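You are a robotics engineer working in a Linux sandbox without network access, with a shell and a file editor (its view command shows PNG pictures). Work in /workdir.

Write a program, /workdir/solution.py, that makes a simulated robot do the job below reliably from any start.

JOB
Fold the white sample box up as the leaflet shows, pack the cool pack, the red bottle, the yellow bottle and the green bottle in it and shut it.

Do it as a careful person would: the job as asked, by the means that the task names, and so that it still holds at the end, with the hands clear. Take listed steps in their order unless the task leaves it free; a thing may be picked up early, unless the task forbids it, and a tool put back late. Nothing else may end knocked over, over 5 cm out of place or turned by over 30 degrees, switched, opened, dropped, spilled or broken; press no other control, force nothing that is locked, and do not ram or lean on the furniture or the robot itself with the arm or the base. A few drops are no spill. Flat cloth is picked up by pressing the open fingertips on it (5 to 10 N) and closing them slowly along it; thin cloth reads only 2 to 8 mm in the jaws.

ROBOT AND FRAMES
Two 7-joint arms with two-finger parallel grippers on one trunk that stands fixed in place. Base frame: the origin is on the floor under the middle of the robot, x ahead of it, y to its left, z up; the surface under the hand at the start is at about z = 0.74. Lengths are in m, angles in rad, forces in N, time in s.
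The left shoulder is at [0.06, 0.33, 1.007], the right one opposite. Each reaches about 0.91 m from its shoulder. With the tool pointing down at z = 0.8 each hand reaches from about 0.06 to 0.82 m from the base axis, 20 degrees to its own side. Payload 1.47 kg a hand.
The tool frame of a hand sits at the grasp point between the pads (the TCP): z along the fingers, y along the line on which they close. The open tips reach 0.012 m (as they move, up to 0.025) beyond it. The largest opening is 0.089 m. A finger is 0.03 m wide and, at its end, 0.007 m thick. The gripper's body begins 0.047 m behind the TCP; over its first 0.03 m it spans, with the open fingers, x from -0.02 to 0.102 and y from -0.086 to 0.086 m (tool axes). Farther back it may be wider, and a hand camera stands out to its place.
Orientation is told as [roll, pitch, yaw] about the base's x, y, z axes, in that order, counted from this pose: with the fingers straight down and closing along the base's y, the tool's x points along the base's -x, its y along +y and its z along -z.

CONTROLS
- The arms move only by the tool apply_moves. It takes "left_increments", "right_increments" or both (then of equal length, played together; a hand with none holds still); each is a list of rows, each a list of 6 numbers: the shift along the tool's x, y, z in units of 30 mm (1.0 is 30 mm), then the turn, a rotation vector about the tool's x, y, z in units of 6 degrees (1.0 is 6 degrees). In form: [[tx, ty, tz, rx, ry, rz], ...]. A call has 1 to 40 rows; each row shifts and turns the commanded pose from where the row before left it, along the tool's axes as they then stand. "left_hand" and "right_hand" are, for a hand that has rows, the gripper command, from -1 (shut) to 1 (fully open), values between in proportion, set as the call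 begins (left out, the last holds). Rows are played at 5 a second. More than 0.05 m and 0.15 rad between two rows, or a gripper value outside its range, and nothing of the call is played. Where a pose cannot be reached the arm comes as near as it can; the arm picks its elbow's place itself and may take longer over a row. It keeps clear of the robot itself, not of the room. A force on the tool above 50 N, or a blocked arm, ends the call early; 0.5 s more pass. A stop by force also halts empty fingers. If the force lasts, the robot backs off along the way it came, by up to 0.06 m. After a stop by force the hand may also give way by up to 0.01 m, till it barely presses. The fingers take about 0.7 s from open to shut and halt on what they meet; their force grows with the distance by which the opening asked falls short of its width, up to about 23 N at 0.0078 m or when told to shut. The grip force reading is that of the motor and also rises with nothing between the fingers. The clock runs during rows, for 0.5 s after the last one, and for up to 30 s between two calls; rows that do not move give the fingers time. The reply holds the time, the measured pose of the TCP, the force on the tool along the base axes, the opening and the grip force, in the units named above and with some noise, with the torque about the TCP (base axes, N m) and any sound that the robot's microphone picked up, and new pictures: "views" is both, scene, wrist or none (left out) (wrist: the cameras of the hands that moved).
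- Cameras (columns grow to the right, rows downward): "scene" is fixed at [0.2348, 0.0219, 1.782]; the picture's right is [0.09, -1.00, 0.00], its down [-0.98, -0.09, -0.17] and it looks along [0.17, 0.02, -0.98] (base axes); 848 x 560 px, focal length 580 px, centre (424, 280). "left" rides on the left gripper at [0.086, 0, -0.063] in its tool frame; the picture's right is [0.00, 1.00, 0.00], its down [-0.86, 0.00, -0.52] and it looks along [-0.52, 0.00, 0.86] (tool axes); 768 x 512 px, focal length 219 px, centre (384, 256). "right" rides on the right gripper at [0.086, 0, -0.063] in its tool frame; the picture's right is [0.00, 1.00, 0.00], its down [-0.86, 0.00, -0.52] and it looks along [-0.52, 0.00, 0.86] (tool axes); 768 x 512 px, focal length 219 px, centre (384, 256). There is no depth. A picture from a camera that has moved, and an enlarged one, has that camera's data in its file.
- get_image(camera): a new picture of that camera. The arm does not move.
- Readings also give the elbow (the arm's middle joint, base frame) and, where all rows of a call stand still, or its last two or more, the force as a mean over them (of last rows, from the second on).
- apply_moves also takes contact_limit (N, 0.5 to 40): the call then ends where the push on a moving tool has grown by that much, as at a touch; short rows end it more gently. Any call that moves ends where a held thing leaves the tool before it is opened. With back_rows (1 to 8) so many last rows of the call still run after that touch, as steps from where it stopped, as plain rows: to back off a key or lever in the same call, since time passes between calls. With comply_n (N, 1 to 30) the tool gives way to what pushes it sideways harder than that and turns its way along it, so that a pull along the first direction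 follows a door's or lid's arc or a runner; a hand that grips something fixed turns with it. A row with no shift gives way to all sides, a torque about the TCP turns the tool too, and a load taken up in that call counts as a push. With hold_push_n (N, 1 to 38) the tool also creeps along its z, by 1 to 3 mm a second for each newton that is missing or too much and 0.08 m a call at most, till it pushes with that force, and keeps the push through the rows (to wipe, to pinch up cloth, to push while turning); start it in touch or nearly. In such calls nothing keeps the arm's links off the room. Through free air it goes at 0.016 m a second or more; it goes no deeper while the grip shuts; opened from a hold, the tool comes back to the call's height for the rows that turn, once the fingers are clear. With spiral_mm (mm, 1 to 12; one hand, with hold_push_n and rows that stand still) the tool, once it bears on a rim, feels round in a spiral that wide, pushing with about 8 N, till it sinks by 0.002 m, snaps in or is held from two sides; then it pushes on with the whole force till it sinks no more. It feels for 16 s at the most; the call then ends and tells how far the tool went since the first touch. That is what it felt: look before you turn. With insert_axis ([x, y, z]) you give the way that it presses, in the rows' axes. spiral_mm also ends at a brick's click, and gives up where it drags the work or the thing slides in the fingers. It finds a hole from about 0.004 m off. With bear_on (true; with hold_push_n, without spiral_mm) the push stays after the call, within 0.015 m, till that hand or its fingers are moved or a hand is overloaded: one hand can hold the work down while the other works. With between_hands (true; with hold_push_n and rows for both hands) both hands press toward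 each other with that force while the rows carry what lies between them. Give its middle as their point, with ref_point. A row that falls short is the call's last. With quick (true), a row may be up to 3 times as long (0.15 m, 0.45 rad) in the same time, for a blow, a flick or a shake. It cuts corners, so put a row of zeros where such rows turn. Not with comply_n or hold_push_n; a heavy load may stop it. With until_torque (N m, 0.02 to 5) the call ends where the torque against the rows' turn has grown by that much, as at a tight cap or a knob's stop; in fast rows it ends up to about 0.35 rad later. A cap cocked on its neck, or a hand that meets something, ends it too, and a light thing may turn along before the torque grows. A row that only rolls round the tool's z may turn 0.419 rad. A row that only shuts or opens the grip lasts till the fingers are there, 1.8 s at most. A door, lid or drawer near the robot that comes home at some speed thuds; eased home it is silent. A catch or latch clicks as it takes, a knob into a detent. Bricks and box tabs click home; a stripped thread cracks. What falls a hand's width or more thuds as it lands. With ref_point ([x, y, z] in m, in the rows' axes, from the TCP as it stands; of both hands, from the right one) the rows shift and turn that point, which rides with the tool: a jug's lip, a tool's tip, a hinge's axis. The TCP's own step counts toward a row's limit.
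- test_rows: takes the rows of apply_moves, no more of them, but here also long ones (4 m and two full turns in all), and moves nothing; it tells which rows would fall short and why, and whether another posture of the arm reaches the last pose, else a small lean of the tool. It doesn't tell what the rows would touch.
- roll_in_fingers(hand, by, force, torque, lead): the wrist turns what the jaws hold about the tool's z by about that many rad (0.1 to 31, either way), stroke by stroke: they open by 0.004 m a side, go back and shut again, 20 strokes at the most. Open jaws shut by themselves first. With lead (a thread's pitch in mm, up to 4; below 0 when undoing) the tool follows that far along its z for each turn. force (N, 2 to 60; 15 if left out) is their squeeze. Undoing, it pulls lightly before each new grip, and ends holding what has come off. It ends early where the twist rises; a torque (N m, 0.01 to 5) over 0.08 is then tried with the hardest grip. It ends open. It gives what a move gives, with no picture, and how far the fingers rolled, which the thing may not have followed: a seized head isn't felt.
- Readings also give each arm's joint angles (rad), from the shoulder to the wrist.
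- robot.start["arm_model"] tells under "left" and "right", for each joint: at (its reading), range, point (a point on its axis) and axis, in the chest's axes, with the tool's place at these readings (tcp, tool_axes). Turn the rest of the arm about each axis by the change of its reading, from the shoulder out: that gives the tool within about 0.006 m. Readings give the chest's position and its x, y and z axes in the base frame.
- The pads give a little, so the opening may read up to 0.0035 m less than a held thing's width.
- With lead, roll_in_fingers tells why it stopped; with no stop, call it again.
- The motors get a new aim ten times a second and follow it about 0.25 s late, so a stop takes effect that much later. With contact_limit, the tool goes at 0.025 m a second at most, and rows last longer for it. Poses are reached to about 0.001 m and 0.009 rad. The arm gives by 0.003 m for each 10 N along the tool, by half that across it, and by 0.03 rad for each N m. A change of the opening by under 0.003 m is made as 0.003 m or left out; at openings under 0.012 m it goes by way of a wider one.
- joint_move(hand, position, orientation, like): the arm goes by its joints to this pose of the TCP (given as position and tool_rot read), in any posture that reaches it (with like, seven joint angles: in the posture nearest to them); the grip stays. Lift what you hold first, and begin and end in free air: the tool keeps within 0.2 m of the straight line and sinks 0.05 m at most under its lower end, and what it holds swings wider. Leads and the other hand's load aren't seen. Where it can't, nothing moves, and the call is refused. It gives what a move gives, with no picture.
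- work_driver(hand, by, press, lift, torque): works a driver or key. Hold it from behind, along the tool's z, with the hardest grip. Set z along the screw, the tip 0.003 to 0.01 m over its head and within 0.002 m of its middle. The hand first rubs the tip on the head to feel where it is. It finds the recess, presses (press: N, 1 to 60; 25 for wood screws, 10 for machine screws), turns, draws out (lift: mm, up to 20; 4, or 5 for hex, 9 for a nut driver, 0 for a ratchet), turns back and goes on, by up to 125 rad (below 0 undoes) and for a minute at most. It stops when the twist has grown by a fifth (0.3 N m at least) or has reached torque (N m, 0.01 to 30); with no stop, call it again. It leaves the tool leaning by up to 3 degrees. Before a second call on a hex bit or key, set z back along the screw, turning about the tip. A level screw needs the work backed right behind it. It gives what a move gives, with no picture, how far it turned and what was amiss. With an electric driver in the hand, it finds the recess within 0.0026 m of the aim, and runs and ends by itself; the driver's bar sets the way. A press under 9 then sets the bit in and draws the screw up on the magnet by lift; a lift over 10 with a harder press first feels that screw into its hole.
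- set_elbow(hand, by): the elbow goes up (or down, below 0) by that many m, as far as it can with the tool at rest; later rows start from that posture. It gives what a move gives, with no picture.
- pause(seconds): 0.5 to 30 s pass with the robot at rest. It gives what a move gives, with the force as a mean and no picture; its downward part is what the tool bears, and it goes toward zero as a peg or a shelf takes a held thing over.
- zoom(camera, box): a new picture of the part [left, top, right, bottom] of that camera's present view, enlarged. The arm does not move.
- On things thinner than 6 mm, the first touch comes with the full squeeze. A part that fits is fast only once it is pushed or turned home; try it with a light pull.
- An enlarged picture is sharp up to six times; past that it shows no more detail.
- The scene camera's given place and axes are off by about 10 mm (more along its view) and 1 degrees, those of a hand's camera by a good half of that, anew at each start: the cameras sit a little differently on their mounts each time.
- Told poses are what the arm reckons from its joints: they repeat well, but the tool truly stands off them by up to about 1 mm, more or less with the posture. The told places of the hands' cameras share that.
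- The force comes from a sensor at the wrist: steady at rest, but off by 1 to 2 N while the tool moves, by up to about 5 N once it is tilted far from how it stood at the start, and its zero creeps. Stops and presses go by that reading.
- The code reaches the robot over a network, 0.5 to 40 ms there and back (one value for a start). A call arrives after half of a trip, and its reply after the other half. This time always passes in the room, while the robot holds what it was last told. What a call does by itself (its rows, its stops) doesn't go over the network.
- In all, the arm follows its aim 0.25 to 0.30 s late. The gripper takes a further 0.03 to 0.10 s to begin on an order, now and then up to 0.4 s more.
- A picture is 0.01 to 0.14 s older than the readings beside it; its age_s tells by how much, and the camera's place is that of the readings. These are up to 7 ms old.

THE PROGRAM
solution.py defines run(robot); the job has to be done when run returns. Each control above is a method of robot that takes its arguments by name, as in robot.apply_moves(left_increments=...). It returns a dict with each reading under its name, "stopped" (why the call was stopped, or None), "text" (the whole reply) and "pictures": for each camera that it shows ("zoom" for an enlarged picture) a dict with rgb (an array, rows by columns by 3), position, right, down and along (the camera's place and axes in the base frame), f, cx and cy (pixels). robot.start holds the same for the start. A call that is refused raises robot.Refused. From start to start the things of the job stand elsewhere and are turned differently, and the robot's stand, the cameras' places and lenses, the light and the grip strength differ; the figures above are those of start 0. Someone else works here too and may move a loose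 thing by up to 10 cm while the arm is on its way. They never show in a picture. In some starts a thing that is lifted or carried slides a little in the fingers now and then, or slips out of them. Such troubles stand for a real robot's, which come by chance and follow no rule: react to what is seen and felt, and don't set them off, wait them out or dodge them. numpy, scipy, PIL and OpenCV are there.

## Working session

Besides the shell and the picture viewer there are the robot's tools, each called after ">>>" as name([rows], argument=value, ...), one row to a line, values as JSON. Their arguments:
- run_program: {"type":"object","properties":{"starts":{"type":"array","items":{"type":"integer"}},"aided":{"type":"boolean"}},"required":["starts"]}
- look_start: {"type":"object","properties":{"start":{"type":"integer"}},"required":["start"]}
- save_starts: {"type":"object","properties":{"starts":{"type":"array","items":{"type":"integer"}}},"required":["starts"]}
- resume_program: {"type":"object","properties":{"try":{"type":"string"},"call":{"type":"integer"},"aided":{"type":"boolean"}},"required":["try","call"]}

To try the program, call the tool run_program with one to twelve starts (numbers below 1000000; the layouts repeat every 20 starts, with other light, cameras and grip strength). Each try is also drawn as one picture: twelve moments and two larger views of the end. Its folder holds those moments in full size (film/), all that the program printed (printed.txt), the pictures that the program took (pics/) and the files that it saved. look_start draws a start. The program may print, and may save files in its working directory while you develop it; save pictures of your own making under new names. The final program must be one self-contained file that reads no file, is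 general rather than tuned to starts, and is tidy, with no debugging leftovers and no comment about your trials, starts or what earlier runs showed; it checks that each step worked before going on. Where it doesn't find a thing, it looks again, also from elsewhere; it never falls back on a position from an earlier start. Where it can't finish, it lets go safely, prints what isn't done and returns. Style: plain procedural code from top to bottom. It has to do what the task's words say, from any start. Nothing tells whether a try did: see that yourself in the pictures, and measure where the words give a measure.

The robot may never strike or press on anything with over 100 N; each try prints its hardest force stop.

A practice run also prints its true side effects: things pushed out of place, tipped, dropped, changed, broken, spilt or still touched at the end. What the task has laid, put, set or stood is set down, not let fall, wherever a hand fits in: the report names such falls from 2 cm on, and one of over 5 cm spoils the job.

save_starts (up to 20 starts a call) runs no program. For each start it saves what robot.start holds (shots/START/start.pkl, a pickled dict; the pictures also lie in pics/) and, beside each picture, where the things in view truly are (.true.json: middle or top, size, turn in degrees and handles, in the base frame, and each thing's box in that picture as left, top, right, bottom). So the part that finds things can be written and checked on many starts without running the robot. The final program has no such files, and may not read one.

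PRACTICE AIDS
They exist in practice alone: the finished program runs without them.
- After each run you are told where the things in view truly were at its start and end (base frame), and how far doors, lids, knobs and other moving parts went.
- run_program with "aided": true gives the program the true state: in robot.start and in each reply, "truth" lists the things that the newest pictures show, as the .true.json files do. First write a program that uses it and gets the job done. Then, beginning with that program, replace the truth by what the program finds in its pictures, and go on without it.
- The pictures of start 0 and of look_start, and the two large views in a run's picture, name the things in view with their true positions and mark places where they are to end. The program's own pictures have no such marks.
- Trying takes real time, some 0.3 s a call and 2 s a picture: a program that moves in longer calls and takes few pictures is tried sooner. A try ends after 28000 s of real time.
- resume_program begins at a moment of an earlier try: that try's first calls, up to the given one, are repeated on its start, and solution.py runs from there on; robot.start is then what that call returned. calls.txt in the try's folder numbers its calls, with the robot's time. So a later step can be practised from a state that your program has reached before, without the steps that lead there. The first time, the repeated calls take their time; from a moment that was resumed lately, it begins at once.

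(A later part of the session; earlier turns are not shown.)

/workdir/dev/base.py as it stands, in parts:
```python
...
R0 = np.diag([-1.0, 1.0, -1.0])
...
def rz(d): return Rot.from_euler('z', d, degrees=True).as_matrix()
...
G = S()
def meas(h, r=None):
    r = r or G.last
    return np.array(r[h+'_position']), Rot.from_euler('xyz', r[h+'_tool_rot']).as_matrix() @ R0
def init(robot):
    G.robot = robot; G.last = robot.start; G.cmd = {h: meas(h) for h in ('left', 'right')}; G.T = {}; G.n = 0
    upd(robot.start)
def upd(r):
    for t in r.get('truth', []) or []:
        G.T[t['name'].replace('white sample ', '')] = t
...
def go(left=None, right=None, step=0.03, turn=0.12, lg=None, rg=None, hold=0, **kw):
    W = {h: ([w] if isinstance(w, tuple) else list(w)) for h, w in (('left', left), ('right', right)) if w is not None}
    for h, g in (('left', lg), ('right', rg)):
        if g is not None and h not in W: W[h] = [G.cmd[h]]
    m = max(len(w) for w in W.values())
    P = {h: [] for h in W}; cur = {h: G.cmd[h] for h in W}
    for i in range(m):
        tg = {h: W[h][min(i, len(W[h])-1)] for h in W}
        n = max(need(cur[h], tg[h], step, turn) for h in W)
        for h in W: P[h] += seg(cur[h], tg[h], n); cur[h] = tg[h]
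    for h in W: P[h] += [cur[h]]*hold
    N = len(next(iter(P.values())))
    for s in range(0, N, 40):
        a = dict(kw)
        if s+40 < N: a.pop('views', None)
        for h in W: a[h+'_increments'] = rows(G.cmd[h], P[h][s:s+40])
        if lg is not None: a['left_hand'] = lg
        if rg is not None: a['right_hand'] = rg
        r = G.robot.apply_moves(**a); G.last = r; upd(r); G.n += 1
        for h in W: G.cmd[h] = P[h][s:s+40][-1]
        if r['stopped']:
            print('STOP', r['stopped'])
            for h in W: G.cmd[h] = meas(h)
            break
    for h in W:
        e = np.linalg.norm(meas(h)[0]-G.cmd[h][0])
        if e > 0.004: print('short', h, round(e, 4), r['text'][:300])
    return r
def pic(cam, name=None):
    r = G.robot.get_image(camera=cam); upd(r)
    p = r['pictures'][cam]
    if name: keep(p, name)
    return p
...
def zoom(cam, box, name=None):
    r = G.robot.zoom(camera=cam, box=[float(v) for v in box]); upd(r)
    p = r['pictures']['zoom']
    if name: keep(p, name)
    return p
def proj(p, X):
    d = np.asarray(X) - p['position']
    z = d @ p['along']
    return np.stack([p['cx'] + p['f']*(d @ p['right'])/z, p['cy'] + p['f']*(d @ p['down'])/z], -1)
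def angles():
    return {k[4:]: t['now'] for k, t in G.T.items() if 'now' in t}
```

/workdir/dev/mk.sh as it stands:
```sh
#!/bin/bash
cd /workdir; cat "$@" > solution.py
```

View /tmp/m.png

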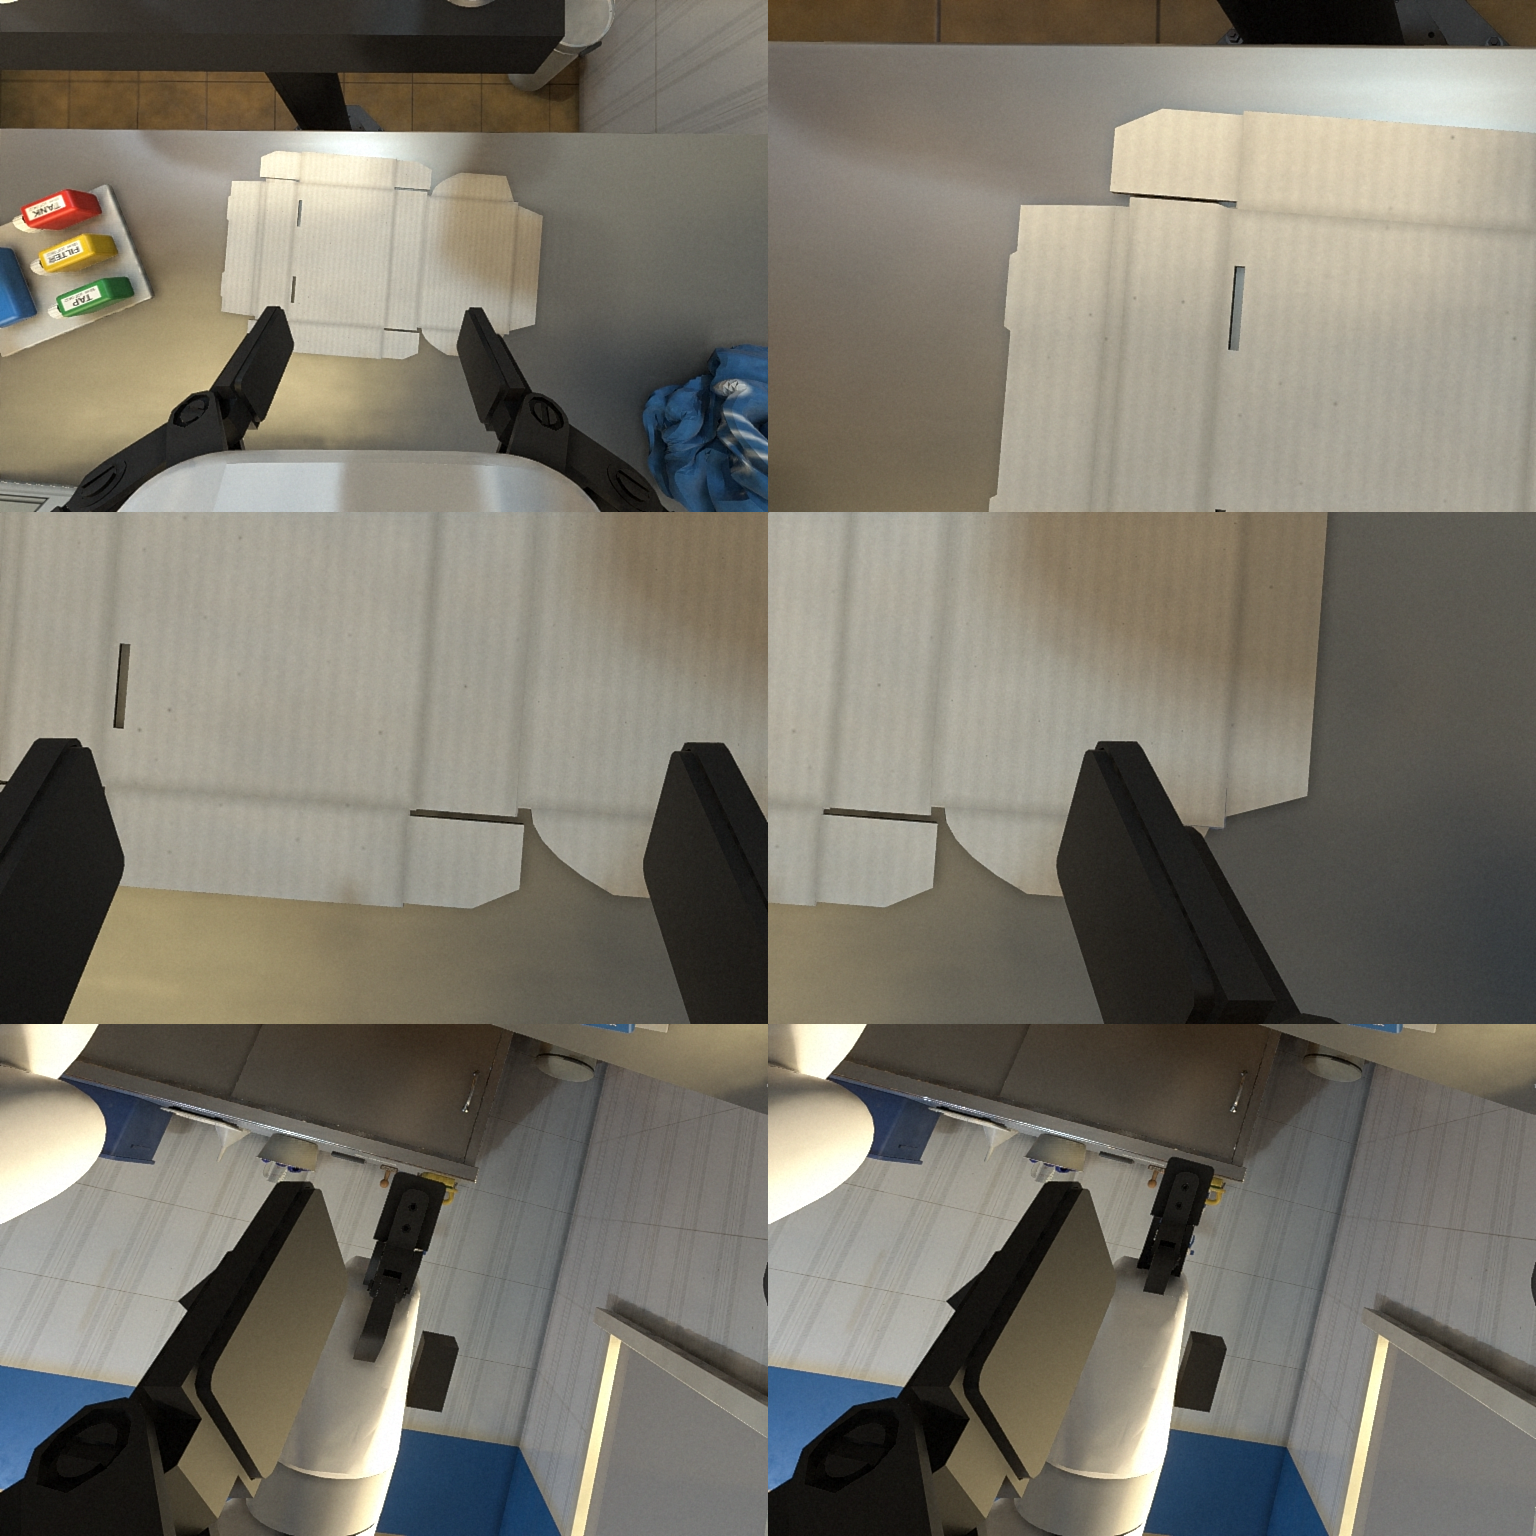

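```bash
cd /workdir; cat > dev/e2.py <<'E'
def run(robot):
    init(robot)
    P = robot.start['pictures']['scene']
    print(P['position'], P['along'], P['right'], P['f'])
    def z(name, X, w):
        u = proj(P, X); zoom('scene', [u[0]-w, u[1]-w*.66, u[0]+w, u[1]+w*.66], name)
        pickle.dump(meas('right'), open(name+'_pose.pkl', 'wb'))
    d = np.array([0.42, -0.38, 0.0]) - P['position']; d[2] = 0
    a = np.degrees(np.arctan2(d[1], d[0]))
    p = np.array([0.42, -0.38, 0.92])
    j7 = robot.start['right_joint angles'][6]
    print(j7, a)
    s = 1 if j7 > 0 else -1
    ya = a if s > 0 else a-180
    r = go(right=(p, rz(ya) @ R0)); print(r['right_joint angles'])
    for i, g in enumerate([1, 0, -0.6, -1]):
        r = go(rg=g, hold=5); print(g, r['right_finger_gap'])
        z(f'a{i}', p+[0, 0, 0.03], 160)
    z('a4', p+[0, 0, 0.0], 75)
    z('a5', p+[0, 0, 0.1], 330)
    r = go(right=(p, rz(ya+90*s) @ R0)); print(r['right_joint angles'])
    z('b0', p+[0, 0, 0.03], 200)
    z('b1', p+[0, 0, 0.1], 330)
    z('b2', p+[0, 0, 0.0], 75)
E
dev/mk.sh dev/base.py dev/e2.py
```

```text
(no output)
```

>>> run_program(starts=[8])

```text
start 8: the program crashed; ended at 13 s after 11 calls; force stops 0; side effects: none; picture: runs/005_start8/film.png
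truly, at the start (base frame, m): white sample box middle [0.495, 0.306, 0.741], turned -20.0 degrees; cool pack middle [0.424, -0.1, 0.758], turned 134.0 degrees; white sample box inside top [0.496, 0.308, 0.743], turned -20.0 degrees; red bottle middle [0.546, -0.141, 0.763], turned 134.0 degrees; yellow bottle middle [0.503, -0.182, 0.763], turned 134.0 degrees; green bottle middle [0.459, -0.224, 0.763], turned 134.0 degrees; white sample board middle [0.466, -0.144, 0.744], turned 134.0 degrees; white sample box left front ear middle [0.353, 0.258, 0.741], turned to -0.0 degrees (shut 90.0, open 0.0); white sample box front wall middle [0.465, 0.221, 0.741], turned to -0.0 degrees (shut 90.0, open 0.0); white sample box wall top middle [0.456, 0.197, 0.741], turned to -0.0 degrees (shut 90.0, open 0.0); white sample box inner wall middle [0.448, 0.174, 0.741], turned to 0.0 degrees (shut 90.0, open 0.0); white sample box left side middle [0.384, 0.346, 0.741], turned to 0.0 degrees (shut 90.0, open 0.0); white sample box right front ear middle [0.575, 0.179, 0.741], turned to -0.0 degrees (shut 90.0, open 0.0); white sample box left back ear middle [0.414, 0.431, 0.741], turned to 0.0 degrees (shut 90.0, open 0.0); white sample box back wall middle [0.526, 0.392, 0.741], turned to -0.0 degrees (shut 90.0, open 0.0); white sample box right side middle [0.606, 0.266, 0.741], turned to 0.0 degrees (shut 90.0, open 0.0)
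truly, at the end (base frame, m): white sample box middle [0.495, 0.306, 0.741], turned -20.0 degrees; cool pack middle [0.424, -0.1, 0.758], turned 134.0 degrees; white sample box inside top [0.496, 0.308, 0.743], turned -20.0 degrees; red bottle middle [0.546, -0.141, 0.763], turned 134.0 degrees; yellow bottle middle [0.503, -0.182, 0.763], turned 134.0 degrees; green bottle middle [0.459, -0.224, 0.763], turned 134.0 degrees; white sample board middle [0.466, -0.144, 0.744], turned 134.0 degrees; white sample box left front ear middle [0.353, 0.258, 0.741], turned to -0.0 degrees (shut 90.0, open 0.0); white sample box front wall middle [0.465, 0.221, 0.741], turned to -0.0 degrees (shut 90.0, open 0.0); white sample box wall top middle [0.456, 0.197, 0.741], turned to -0.0 degrees (shut 90.0, open 0.0); white sample box inner wall middle [0.448, 0.174, 0.741], turned to 0.0 degrees (shut 90.0, open 0.0); white sample box left side middle [0.384, 0.346, 0.741], turned to 0.0 degrees (shut 90.0, open 0.0); white sample box right front ear middle [0.575, 0.179, 0.741], turned to -0.0 degrees (shut 90.0, open 0.0); white sample box left back ear middle [0.414, 0.431, 0.741], turned to 0.0 degrees (shut 90.0, open 0.0); white sample box back wall middle [0.526, 0.392, 0.741], turned to -0.0 degrees (shut 90.0, open 0.0); white sample box right side middle [0.606, 0.266, 0.741], turned to 0.0 degrees (shut 90.0, open 0.0)
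truly, parts that move: white sample box left front ear turns from 90 (shut) to 0 (open) degrees: -0 at the start, -0 to -0 on the way, -0 at the end; white sample box front wall turns from 90 (shut) to 0 (open) degrees: -0 at the start, -0 to -0 on the way, -0 at the end; white sample box wall top turns from 90 (shut) to 0 (open) degrees: -0 at the start, -0 to -0 on the way, -0 at the end; white sample box inner wall turns from 90 (shut) to 0 (open) degrees: 0 at the start, 0 to 0 on the way, 0 at the end; white sample box left side turns from 90 (shut) to 0 (open) degrees: 0 at the start, 0 to 0 on the way, 0 at the end; white sample box right front ear turns from 90 (shut) to 0 (open) degrees: -0 at the start, -0 to -0 on the way, -0 at the end; white sample box left back ear turns from 90 (shut) to 0 (open) degrees: 0 at the start, 0 to 0 on the way, 0 at the end; white sample box back wall turns from 90 (shut) to 0 (open) degrees: -0 at the start, -0 to -0 on the way, -0 at the end
[ 0.3277 -0.7935  1.0704] [ 0.2176  0.9447 -0.2452] [ 0.9745 -0.2245  0.    ] 746.1
-2.627 77.41691966065623
[0.155, -0.312, -0.284, 2.487, -0.101, 0.962, -1.408]
1 0.0888
0 0.0448
-0.6 0.0179
-1 0.0
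Traceback (most recent call last):
  File "solution.py", line 96, in run
    z('a5', p+[0, 0, 0.1], 330)
    ~^^^^^^^^^^^^^^^^^^^^^^^^^^
  File "solution.py", line 82, in z
    u = proj(P, X); zoom('scene', [u[0]-w, u[1]-w*.66, u[0]+w, u[1]+w*.66], name)
                    ~~~~^^^^^^^^^^^^^^^^^^^^^^^^^^^^^^^^^^^^^^^^^^^^^^^^^^^^^^^^^
  File "solution.py", line 67, in zoom
    r = G.robot.zoom(camera=cam, box=[float(v) for v in box]); upd(r)
Refused: -34.79118128914945 is not a number from 0 to 560
```

```bash
cd /workdir; python3 - <<'E'
s=open('dev/base.py').read()
s=s.replace("""    r = G.robot.zoom(camera=cam, box=[float(v) for v in box]); upd(r)""","""    W, H = (848, 560) if cam == 'scene' else (768, 512)
    box = np.clip(box, 0, [W, H, W, H])
    r = G.robot.zoom(camera=cam, box=[float(v) for v in box]); upd(r)""")
open('dev/base.py','w').write(s)
E
dev/mk.sh dev/base.py dev/e2.py
```

```text
(no output)
```

>>> resume_program(try="runs/005_start8", call=0)

```text
refused: call: 1 to 10 in that try
```

>>> run_program(starts=[8])

```text
start 8: the program ran to its end; ended at 18 s after 15 calls; force stops 0; side effects: none; picture: runs/006_start8/film.png
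truly, at the start (base frame, m): white sample box middle [0.495, 0.306, 0.741], turned -20.0 degrees; cool pack middle [0.424, -0.1, 0.758], turned 134.0 degrees; white sample box inside top [0.496, 0.308, 0.743], turned -20.0 degrees; red bottle middle [0.546, -0.141, 0.763], turned 134.0 degrees; yellow bottle middle [0.503, -0.182, 0.763], turned 134.0 degrees; green bottle middle [0.459, -0.224, 0.763], turned 134.0 degrees; white sample board middle [0.466, -0.144, 0.744], turned 134.0 degrees; white sample box left front ear middle [0.353, 0.258, 0.741], turned to -0.0 degrees (shut 90.0, open 0.0); white sample box front wall middle [0.465, 0.221, 0.741], turned to -0.0 degrees (shut 90.0, open 0.0); white sample box wall top middle [0.456, 0.197, 0.741], turned to -0.0 degrees (shut 90.0, open 0.0); white sample box inner wall middle [0.448, 0.174, 0.741], turned to 0.0 degrees (shut 90.0, open 0.0); white sample box left side middle [0.384, 0.346, 0.741], turned to 0.0 degrees (shut 90.0, open 0.0); white sample box right front ear middle [0.575, 0.179, 0.741], turned to -0.0 degrees (shut 90.0, open 0.0); white sample box left back ear middle [0.414, 0.431, 0.741], turned to 0.0 degrees (shut 90.0, open 0.0); white sample box back wall middle [0.526, 0.392, 0.741], turned to -0.0 degrees (shut 90.0, open 0.0); white sample box right side middle [0.606, 0.266, 0.741], turned to 0.0 degrees (shut 90.0, open 0.0)
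truly, at the end (base frame, m): white sample box middle [0.495, 0.306, 0.741], turned -20.0 degrees; cool pack middle [0.424, -0.1, 0.758], turned 134.0 degrees; white sample box inside top [0.496, 0.308, 0.743], turned -20.0 degrees; red bottle middle [0.546, -0.141, 0.763], turned 134.0 degrees; yellow bottle middle [0.503, -0.182, 0.763], turned 134.0 degrees; green bottle middle [0.459, -0.224, 0.763], turned 134.0 degrees; white sample board middle [0.466, -0.144, 0.744], turned 134.0 degrees; white sample box left front ear middle [0.353, 0.258, 0.741], turned to -0.0 degrees (shut 90.0, open 0.0); white sample box front wall middle [0.465, 0.221, 0.741], turned to -0.0 degrees (shut 90.0, open 0.0); white sample box wall top middle [0.456, 0.197, 0.741], turned to -0.0 degrees (shut 90.0, open 0.0); white sample box inner wall middle [0.448, 0.174, 0.741], turned to 0.0 degrees (shut 90.0, open 0.0); white sample box left side middle [0.384, 0.346, 0.741], turned to 0.0 degrees (shut 90.0, open 0.0); white sample box right front ear middle [0.575, 0.179, 0.741], turned to -0.0 degrees (shut 90.0, open 0.0); white sample box left back ear middle [0.414, 0.431, 0.741], turned to 0.0 degrees (shut 90.0, open 0.0); white sample box back wall middle [0.526, 0.392, 0.741], turned to -0.0 degrees (shut 90.0, open 0.0); white sample box right side middle [0.606, 0.266, 0.741], turned to 0.0 degrees (shut 90.0, open 0.0)
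truly, parts that move: white sample box left front ear turns from 90 (shut) to 0 (open) degrees: -0 at the start, -0 to -0 on the way, -0 at the end; white sample box front wall turns from 90 (shut) to 0 (open) degrees: -0 at the start, -0 to -0 on the way, -0 at the end; white sample box wall top turns from 90 (shut) to 0 (open) degrees: -0 at the start, -0 to -0 on the way, -0 at the end; white sample box inner wall turns from 90 (shut) to 0 (open) degrees: 0 at the start, 0 to 0 on the way, 0 at the end; white sample box left side turns from 90 (shut) to 0 (open) degrees: 0 at the start, 0 to 0 on the way, 0 at the end; white sample box right front ear turns from 90 (shut) to 0 (open) degrees: -0 at the start, -0 to -0 on the way, -0 at the end; white sample box left back ear turns from 90 (shut) to 0 (open) degrees: 0 at the start, 0 to 0 on the way, 0 at the end; white sample box back wall turns from 90 (shut) to 0 (open) degrees: -0 at the start, -0 to -0 on the way, -0 at the end
[ 0.3277 -0.7935  1.0704] [ 0.2176  0.9447 -0.2452] [ 0.9745 -0.2245  0.    ] 746.1
-2.627 77.41691966065623
[0.155, -0.312, -0.283, 2.489, -0.106, 0.958, -1.405]
1 0.0888
0 0.0448
-0.6 0.0179
-1 0.0
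[-0.063, -0.302, -0.075, 2.489, -0.024, 0.955, 0.099]
```

```bash
cd /workdir/runs/006_start8; cat > /workdir/dev/grip_rect.py <<'E'
import numpy as np,pickle,cv2
from PIL import Image
def rect(name,ax,lo,hi,zlo,zhi,s,off=0):
    im=np.array(Image.open(name+'.png')); P=pickle.load(open(name+'.pkl','rb')); p,R=pickle.load(open(name+'_pose.pkl','rb'))
    u=np.arange(lo,hi,1/s); v=np.arange(zlo,zhi,1/s)
    U,V=np.meshgrid(u,v)
    n=R[:,1-ax]; n=n*np.sign(n@(P['position']-p))
    X=p+U[...,None]*R[:,ax]/1000+V[...,None]*R[:,2]/1000+n*off/1000
    d=X-P['position']; z=d@P['along']
    o=cv2.remap(im,(P['cx']+P['f']*(d@P['right'])/z).astype('f4'),(P['cy']+P['f']*(d@P['down'])/z).astype('f4'),cv2.INTER_LINEAR)
    o=(255*(o/255.)**0.5).astype('u1')
    for g in range(int(np.ceil(lo/10))*10,int(hi),10):
        x=int((g-lo)*s); o[::3,x]=(255,255,0) if g else (255,0,0); cv2.putText(o,str(g),(x+1,10),0,0.33,(255,0,0))
    for g in range(int(np.ceil(zlo/10))*10,int(zhi),10):
        y=int((g-zlo)*s); o[y,::3]=(255,255,0) if g else (255,0,0); cv2.putText(o,str(g),(1,y),0,0.33,(255,0,0))
    return o
a=[rect(f'a{i}',1,-100,100,-85,45,4,0) for i in range(4)]
Image.fromarray(np.vstack([np.hstack(a[:2]),np.hstack(a[2:])])).save('/tmp/m.png')
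a=[rect('a5',1,-100,100,-230,45,3),rect('b1',0,-90,130,-230,45,3)]
b=[rect('a4',1,-40,40,-30,40,7.5,12),rect('b2',0,-44,44,-30,40,7.5,5)]
Image.fromarray(np.vstack([np.hstack(a),np.hstack(b)])).save('/tmp/m2.png')
E
python3 /workdir/dev/grip_rect.py
```

```text
(no output)
```

View /tmp/m.png

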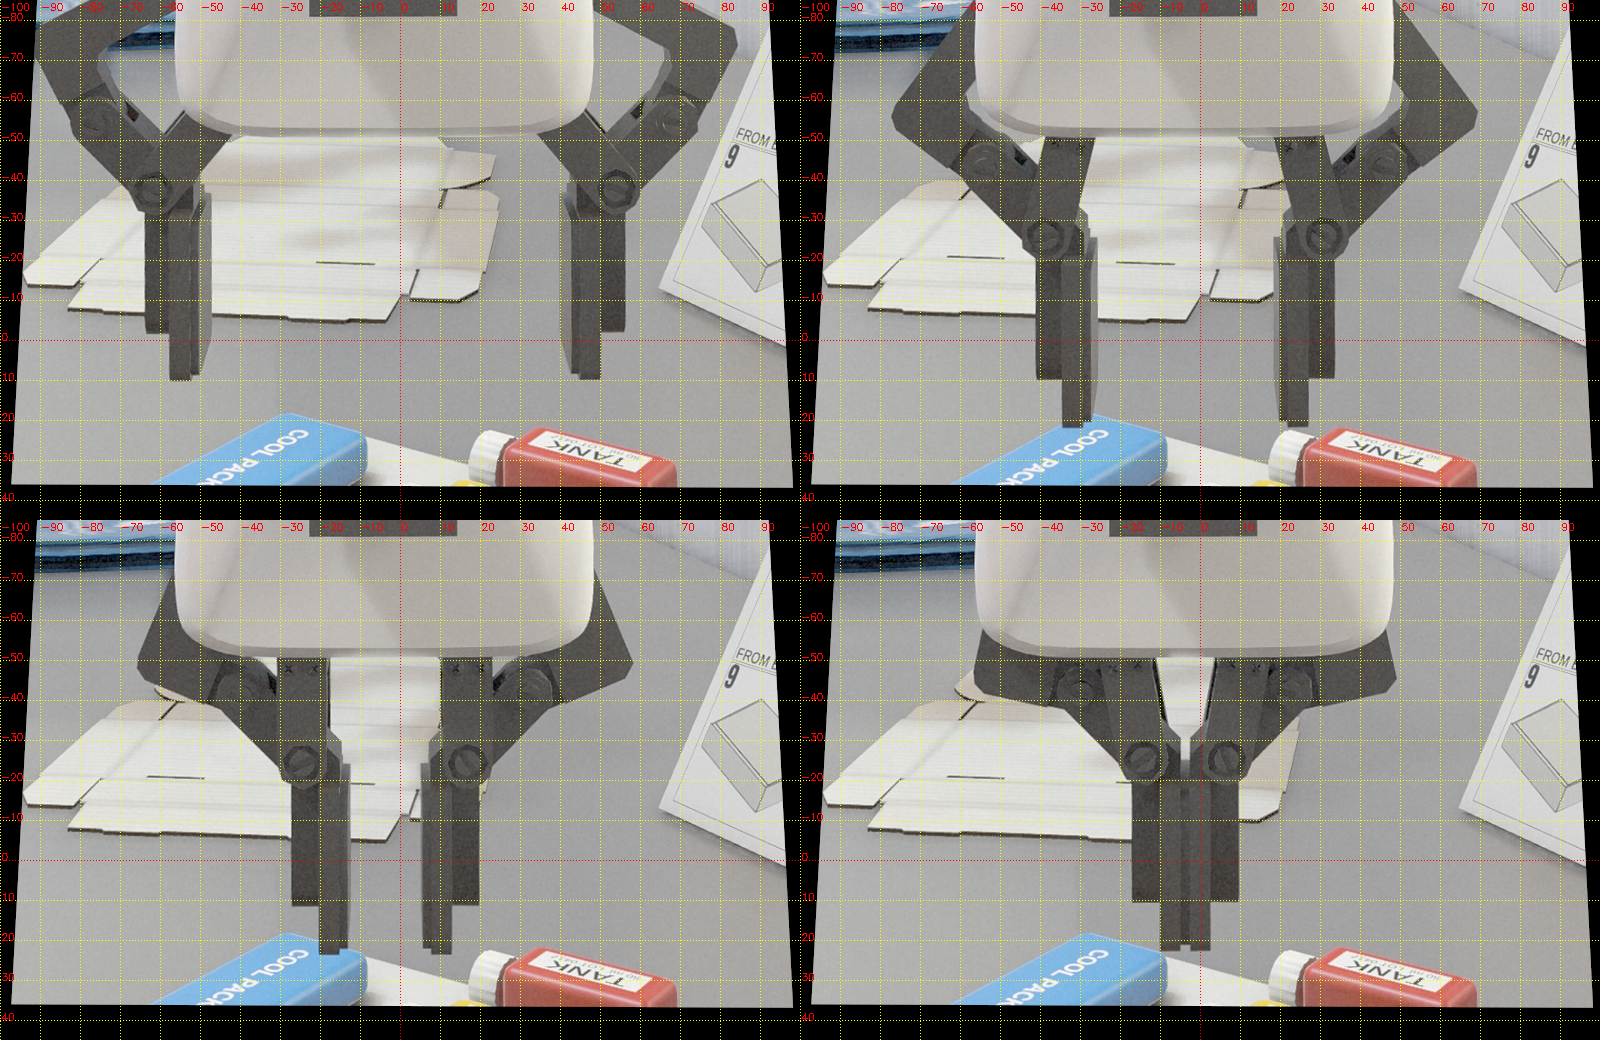

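View /tmp/m2.png

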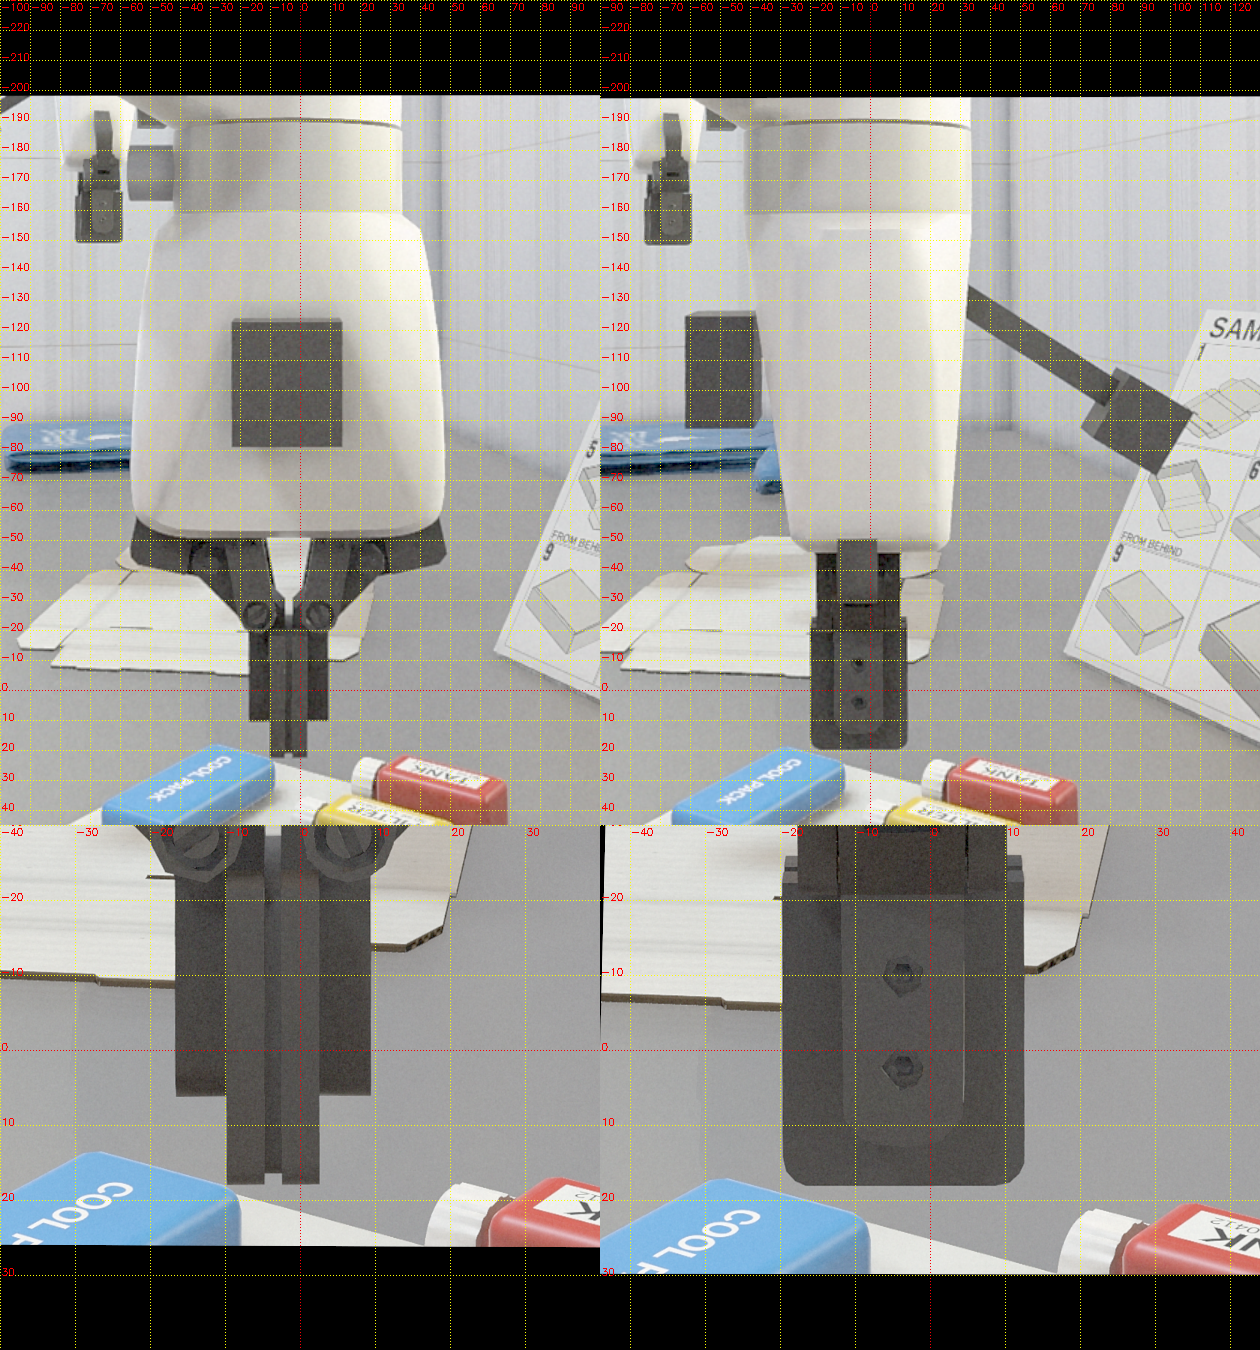

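```bash
cd /workdir; cat > dev/kin.py <<'E'
def skew(a): return np.array([[0, -a[2], a[1]], [a[2], 0, -a[0]], [-a[1], a[0], 0]])
class Arm:
    def __init__(s, start, h):
        m = start['arm_model'][h]; C = np.array(start['chest position']); A = np.array(start['chest axes']).T
        s.at = np.array(m['at']); s.lo, s.hi = np.array(m['range']).T
        s.P = C + np.array(m['point']) @ A.T; s.A = np.array(m['axis']) @ A.T; s.A /= np.linalg.norm(s.A, axis=1)[:, None]
        s.tcp = C + A @ m['tcp']; s.R = Rot.from_matrix(A @ np.array(m['tool_axes']).T).as_matrix()
        s.K = [skew(a) for a in s.A]; s.K2 = [k @ k for k in s.K]
    def fk(s, q):
        R = np.eye(3); t = np.zeros(3); P = np.zeros((7, 3)); A = np.zeros((7, 3))
        for i in range(7):
            P[i] = R @ s.P[i] + t; A[i] = R @ s.A[i]; d = q[i]-s.at[i]
            R = R @ (np.eye(3) + np.sin(d)*s.K[i] + (1-np.cos(d))*s.K2[i]); t = P[i] - R @ s.P[i]
        return R @ s.tcp + t, R @ s.R, P, A
    def ik(s, pose, q, n=60, pref=None):
        q = np.array(q, float)
        for it in range(n):
            p, R, P, A = s.fk(q)
            e = np.r_[pose[0]-p, 0.2*Rot.from_matrix(pose[1] @ R.T).as_rotvec()]
            err = np.linalg.norm(e)
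            if err < 2e-4 and (pref is None or it > 12): break
            J = np.vstack([np.cross(A, p-P).T, 0.2*A.T])
            Ji = J.T @ np.linalg.inv(J @ J.T + 1e-4*np.eye(6))
            dq = Ji @ (e*min(1, 0.1/err))
            if pref is not None and it < n-10: dq += (np.eye(7)-Ji @ J) @ ((pref-q)*[0.0,0.05,0.3,0.0,0.1,0.05,0.02])
            q = np.clip(q + dq*min(1, 0.4/(abs(dq).max()+1e-9)), s.lo+0.05, s.hi-0.05)
        return q, err
    def solve(s, pose):
        d = pose[0]-s.P[0]; a = np.arctan2(d[1], d[0])*s.A[0][2]
        best = None
        for j7 in (0, -2, 2):
            for j5 in (0, -1.2, 1.2):
                q0 = np.array([a, 0, 0, 1.8, j5, 1.3, j7]); q, e = s.ik(pose, q0, pref=np.array([a, 0, 0, 1.8, 0, 1.3, 0]))
                if e < 1e-3:
                    c = -min((q-s.lo).min(), (s.hi-q).min()) + 0.2*abs(q[2])
                    if best is None or c < best[0]: best = (c, q)
            if best is not None and best[0] < -0.5: break
        return None if best is None else best[1]
def jmove(h, pose):
    arm = Arm(G.start0, h); q = arm.solve(pose)
    print('jm', h, q)
    r = G.robot.joint_move(hand=h, position=[float(v) for v in pose[0]], orientation=[float(v) for v in Rot.from_matrix(pose[1] @ R0.T).as_euler('xyz')], like=[float(v) for v in q])
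    G.last = r; G.cmd[h] = pose
    print('   got', r[h+'_joint angles'], r['stopped'], np.round(1000*(meas(h)[0]-pose[0]), 1))
    return r
def tipz(gap): return 0.012 + 0.055*np.sqrt(1-((gap/2-0.009)/0.055)**2) - 0.04204
def gcmd(gap): return float(np.clip(2*gap/0.0888-1, -1, 1))
def frame(z, x):
    z = np.array(z, float); z /= np.linalg.norm(z); x = np.array(x, float); x -= z*(x @ z); x /= np.linalg.norm(x)
    return np.stack([x, np.cross(z, x), z], 1)
def BP(tip, R, off=(0, 0), gap=0.0):
    """pose whose finger point (mm, tool x/y at tip level) lies at tip (mm, box frame, z from the table)"""
    Rw = G.Rb @ R
    return G.c + G.Rb @ np.array(tip, float)/1000 - Rw @ [off[0]/1000, off[1]/1000, tipz(gap)], Rw
def setbox():
    b = G.T['box']; G.c = np.array(b['centre'][:2]+[0.74]); G.Rb = rz(b['yaw'])
def tipnow(h):
    p, R = meas(h); return 1000*G.Rb.T @ (p + R[:, 2]*tipz(G.last[h+'_finger_gap']) - G.c)
def F(h): return G.Rb.T @ np.array(G.last.get(h+'_mean force', G.last[h+'_force']))
def rep(tag=''):
    print(tag, 'L', tipnow('left').round(1), F('left').round(2), 'R', tipnow('right').round(1), F('right').round(2))
def ang(names=None):
    a = angles(); b = G.T['box']
    print('   ', {k: v for k, v in a.items() if abs(v) > 0.4}, (1000*G.Rb.T @ (np.array(b['centre'])-G.c)).round(0), b['yaw'], b['tilt'])
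E
python3 - <<'E'
s=open('/workdir/dev/base.py').read()
s=s.replace("    upd(robot.start)\n","    upd(robot.start); G.start0 = robot.start\n")
s=s.replace("print('short', h, round(e, 4), r['text'][:300])","print('short', h, round(e, 4), r[h+'_joint angles'])")
open('/workdir/dev/base.py','w').write(s)
E
cat > dev/e3.py <<'E'
def run(robot):
    init(robot); setbox()
    RL = frame([0.45, 0, -1], [0, 1, 0]); RR = frame([0, 0, -1], [0, 1, 0])
    jmove('left', BP([-30, 0, 150], RL)); jmove('right', BP([170, 0, 150], RR))
    go(left=BP([-30, 0, 12], RL), right=BP([160, 0, 8], RR), lg=-1, rg=-1, hold=3); rep('above')
    r = go(right=BP([160, 0, -3], RR), step=0.001, contact_limit=2); rep('table')
    go(right=G.cmd['right'], hold=3); rep('table')
    z0 = tipnow('right')[2]
    r = go(left=BP([-30, 0, -3], RL), step=0.001, contact_limit=10); rep('base')
    go(left=G.cmd['left'], hold=3); rep('base')
    print(G.last['text'])
    for z in (1, 0.5, 0, -0.5, -1, -1.5, 1):
        go(right=BP([160, 0, z], RR), hold=3); rep(f'z {z}')
    for x in (150, 148, 147, 146, 145, 144):
        go(right=BP([x, 0, 0.7], RR), hold=3); rep(f'x {x}')
    pic('scene'); ang()
E
dev/mk.sh dev/base.py dev/kin.py dev/e3.py
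```

```text
(no output)
```

>>> run_program(starts=[13], aided=true)

```text
start 13: the program ran to its end; ended at 36 s after 21 calls; force stops 0; side effects: lab box is still touched; lab box right side is still touched; picture: runs/007_start13/film.png
truly, at the start (base frame, m): white sample box middle [0.38, 0.171, 0.741], turned -113.0 degrees; cool pack middle [0.46, -0.122, 0.758], turned 43.0 degrees; white sample box inside top [0.382, 0.171, 0.743], turned -113.0 degrees; red bottle middle [0.417, -0.243, 0.763], turned 43.0 degrees; yellow bottle middle [0.376, -0.199, 0.763], turned 43.0 degrees; green bottle middle [0.336, -0.155, 0.763], turned 43.0 degrees; white sample board middle [0.416, -0.163, 0.744], turned 43.0 degrees; white sample box back wall middle [0.464, 0.136, 0.741], turned to -0.0 degrees (shut 90.0, open 0.0); white sample box left back ear middle [0.509, 0.246, 0.741], turned to 0.0 degrees (shut 90.0, open 0.0); white sample box lid middle [0.543, 0.104, 0.741], turned to 0.0 degrees (shut 90.0, open 0.0); white sample box left side middle [0.426, 0.28, 0.741], turned to 0.0 degrees (shut 90.0, open 0.0); white sample box right back ear middle [0.418, 0.028, 0.741], turned to 0.0 degrees (shut 90.0, open 0.0); white sample box right side middle [0.335, 0.062, 0.741], turned to 0.0 degrees (shut 90.0, open 0.0); white sample box front wall middle [0.297, 0.206, 0.741], turned to -0.0 degrees (shut 90.0, open 0.0); white sample box left lid wing middle [0.587, 0.202, 0.741], turned to 0.0 degrees (shut 90.0, open 0.0); white sample box right lid wing middle [0.504, 0.003, 0.741], turned to 0.0 degrees (shut 90.0, open 0.0)
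truly, at the end (base frame, m): white sample box middle [0.381, 0.172, 0.741], turned -113.0 degrees; cool pack middle [0.46, -0.122, 0.758], turned 43.0 degrees; white sample box inside top [0.383, 0.171, 0.743], turned -113.0 degrees; red bottle middle [0.417, -0.243, 0.763], turned 43.0 degrees; yellow bottle middle [0.376, -0.199, 0.763], turned 43.0 degrees; green bottle middle [0.336, -0.155, 0.763], turned 43.0 degrees; white sample box right side middle [0.336, 0.063, 0.741], turned to -0.0 degrees (shut 90.0, open 0.0); white sample box left side middle [0.426, 0.281, 0.742], turned to 0.0 degrees (shut 90.0, open 0.0); white sample box right front ear middle [0.25, 0.099, 0.742], turned to 0.0 degrees (shut 90.0, open 0.0); white sample box right back ear middle [0.419, 0.029, 0.742], turned to 0.0 degrees (shut 90.0, open 0.0); white sample box back wall middle [0.465, 0.137, 0.741], turned to -0.0 degrees (shut 90.0, open 0.0); white sample box front wall middle [0.297, 0.207, 0.742], turned to 0.0 degrees (shut 90.0, open 0.0); white sample box left back ear middle [0.509, 0.246, 0.742], turned to 0.0 degrees (shut 90.0, open 0.0); white sample box left front ear middle [0.341, 0.317, 0.742], turned to 0.0 degrees (shut 90.0, open 0.0); white sample box wall top middle [0.274, 0.216, 0.742], turned to -0.0 degrees (shut 90.0, open 0.0); white sample box inner wall middle [0.252, 0.226, 0.742], turned to -0.0 degrees (shut 90.0, open 0.0)
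truly, parts that move: white sample box back wall turns from 90 (shut) to 0 (open) degrees: -0 at the start, -0 to -0 on the way, -0 at the end; white sample box left back ear turns from 90 (shut) to 0 (open) degrees: 0 at the start, 0 to 0 on the way, 0 at the end; white sample box lid turns from 90 (shut) to 0 (open) degrees: 0 at the start, 0 to 0 on the way, 0 at the end; white sample box left side turns from 90 (shut) to 0 (open) degrees: 0 at the start, 0 to 0 on the way, 0 at the end; white sample box right back ear turns from 90 (shut) to 0 (open) degrees: 0 at the start, 0 to 0 on the way, 0 at the end; white sample box right side turns from 90 (shut) to 0 (open) degrees: 0 at the start, 0 to 0 on the way, -0 at the end; white sample box front wall turns from 90 (shut) to 0 (open) degrees: -0 at the start, -0 to -0 on the way, 0 at the end; white sample box left lid wing turns from 90 (shut) to 0 (open) degrees: 0 at the start, 0 to 0 on the way, 0 at the end
 [159.7  -0.2   0.6] [-0.12  0.28  0.3 ]
table L [-29.6   0.3  11.9] [-0.46 -0.14  0.54] R [159.7  -0.2   0.6] [-0.11  0.11  0.14]
STOP stopped in row 13 (left hand): the force on the tool changed by as much as was asked; the commanded pose now lies on the row's line, as far along as the tool got
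base L [-30.    0.7   4.6] [-0.32 -0.79  3.2 ] R [159.6  -0.2   0.6] [-0.26  0.11 -0.2 ]
base L [-30.    0.7   4.6] [-0.21 -0.31  3.13] R [159.6  -0.2   0.6] [-0.27  0.09  0.03]
time: 18.6
left_position: [0.3963, 0.2075, 0.7667]
left_tool_rot: [0.424, -0.002, 2.74]
left_force: [0.0, 0.2, 3.2]
left_mean force: [-0.2, 0.31, 3.13]
left_moment: [-0.03, -0.03, 0.02]
left_finger_gap: 0.0
left_grasp_force: 22.8
left_joint angles: [0.201, 0.147, -0.023, 2.543, 0.702, 0.679, -0.826]
left_elbow: [0.1529, 0.312, 1.289]
right_position: [0.3174, 0.0242, 0.7648]
right_tool_rot: [0.002, 0.003, 2.738]
right_force: [0.2, 0.1, 0.0]
right_mean force: [0.19, 0.21, 0.03]
right_moment: [-0.01, 0.02, 0.0]
right_finger_gap: 0.0
right_grasp_force: 22.1
right_joint angles: [0.918, 0.274, 0.024, 2.368, -0.021, 0.501, 1.361]
right_elbow: [0.1379, -0.2259, 1.2749]
left joints allow a turn about the tool's z of: [2.269, -3.84]
chest position: [-0.0, 0.0001, 1.007]
chest axes: [[1.0, 0.0, 0.0], [0.0, 1.0, 0.0], [0.0, 0.0, 1.0]]
z 1 L [-30.    0.7   4.6] [-0.16 -0.06  3.18] R [159.6  -0.2   0.6] [-0.24  0.11  0.03]
z 0.5 L [-30.    0.7   4.6] [-0.16 -0.03  3.14] R [159.6  -0.2   0.6] [-0.25  0.12  0.05]
z 0 L [-30.    0.7   4.6] [-0.18  0.01  3.12] R [159.6  -0.2   0.6] [-0.21  0.09  0.05]
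z -0.5 L [-30.    0.7   4.6] [-0.28  0.02  3.14] R [159.6  -0.1   0.5] [0.5  0.12 2.41]
z -1 L [-30.    0.7   4.6] [-0.32  0.09  3.17] R [159.6  -0.1   0.5] [0.53 0.12 2.5 ]
z -1.5 L [-30.    0.7   4.6] [-0.41  0.2   3.1 ] R [159.6  -0.1   0.5] [ 1.73 -0.11  4.93]
z 1 L [-30.    0.7   4.6] [-0.37  0.15  3.19] R [159.6  -0.2   0.6] [-0.27  0.12  0.33]
x 150 L [-30.    0.7   4.6] [-0.4   0.05  3.26] R [150.5  -0.4   0.5] [ 0.03 -0.01 -0.07]
x 148 L [-30.    0.7   4.6] [-0.32  0.1   3.23] R [148.5   0.3   0.6] [ 0.04 -0.06 -0.06]
x 147 L [-30.    0.7   4.6] [-0.38  0.08  3.24] R [147.4  -0.4   0.5] [ 0.03 -0.12  0.02]
x 146 L [-30.    0.7   4.6] [-0.38  0.08  3.23] R [146.2  -0.    0.5] [-0.04 -0.24 -0.06]
x 145 L [-30.    0.7   4.6] [-0.41  0.07  3.24] R [145.   -0.1   0.5] [ 0.75 -0.11  0.16]
x 144 L [-30.5   0.6   4.6] [-1.32 -0.09  3.32] R [144.3  -0.1   0.4] [ 1.62 -0.17  0.29]
    {} [-1.  1.  1.] -113.0 0
```

```bash
cd /workdir; cat runs/007_start13/calls.txt | tail -8 | cut -c1-200; cat > dev/e4.py <<'E'
def run(robot):
    init(robot); G.c = np.array([0.381, 0.172, 0.74]); G.Rb = rz(-113)
    RL = frame([0.45, 0, -1], [0, 1, 0]); RR = frame([0, 0, -1], [0, 1, 0])
    p, R = G.cmd['left']
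    go(left=(p-[0, 0, 0.005], R), step=0.002, hold=3); rep('press')
    x0 = tipnow('right')[0]; z0 = 0.6
    for d in (0.7, 1.4, 2):
        go(right=BP([x0-d, 0, z0], RR), hold=3); rep(f'x {d}')
    for th in (3, 6, 10, 15, 20, 30, 45):
        t = np.radians(th); pre = 2
        go(right=BP([x0-pre+43*(np.cos(t)-1)+1.5*np.sin(t), 0, z0+43*np.sin(t)*(0.95)], RR), step=0.002, hold=3); rep(f'th {th}')
        if th in (6, 15, 30, 45): pic('scene'); ang()
E
dev/mk.sh dev/base.py dev/kin.py dev/e4.py; python3 - <<'E'
s=open('/workdir/dev/base.py').read()
print('ok')
E
```

```text
14 28.1 s apply_moves
15 29.4 s apply_moves
16 30.8 s apply_moves
17 32.1 s apply_moves
18 33.5 s apply_moves
19 34.9 s apply_moves
20 36.2 s apply_moves
21 36.2 s get_image
ok
```

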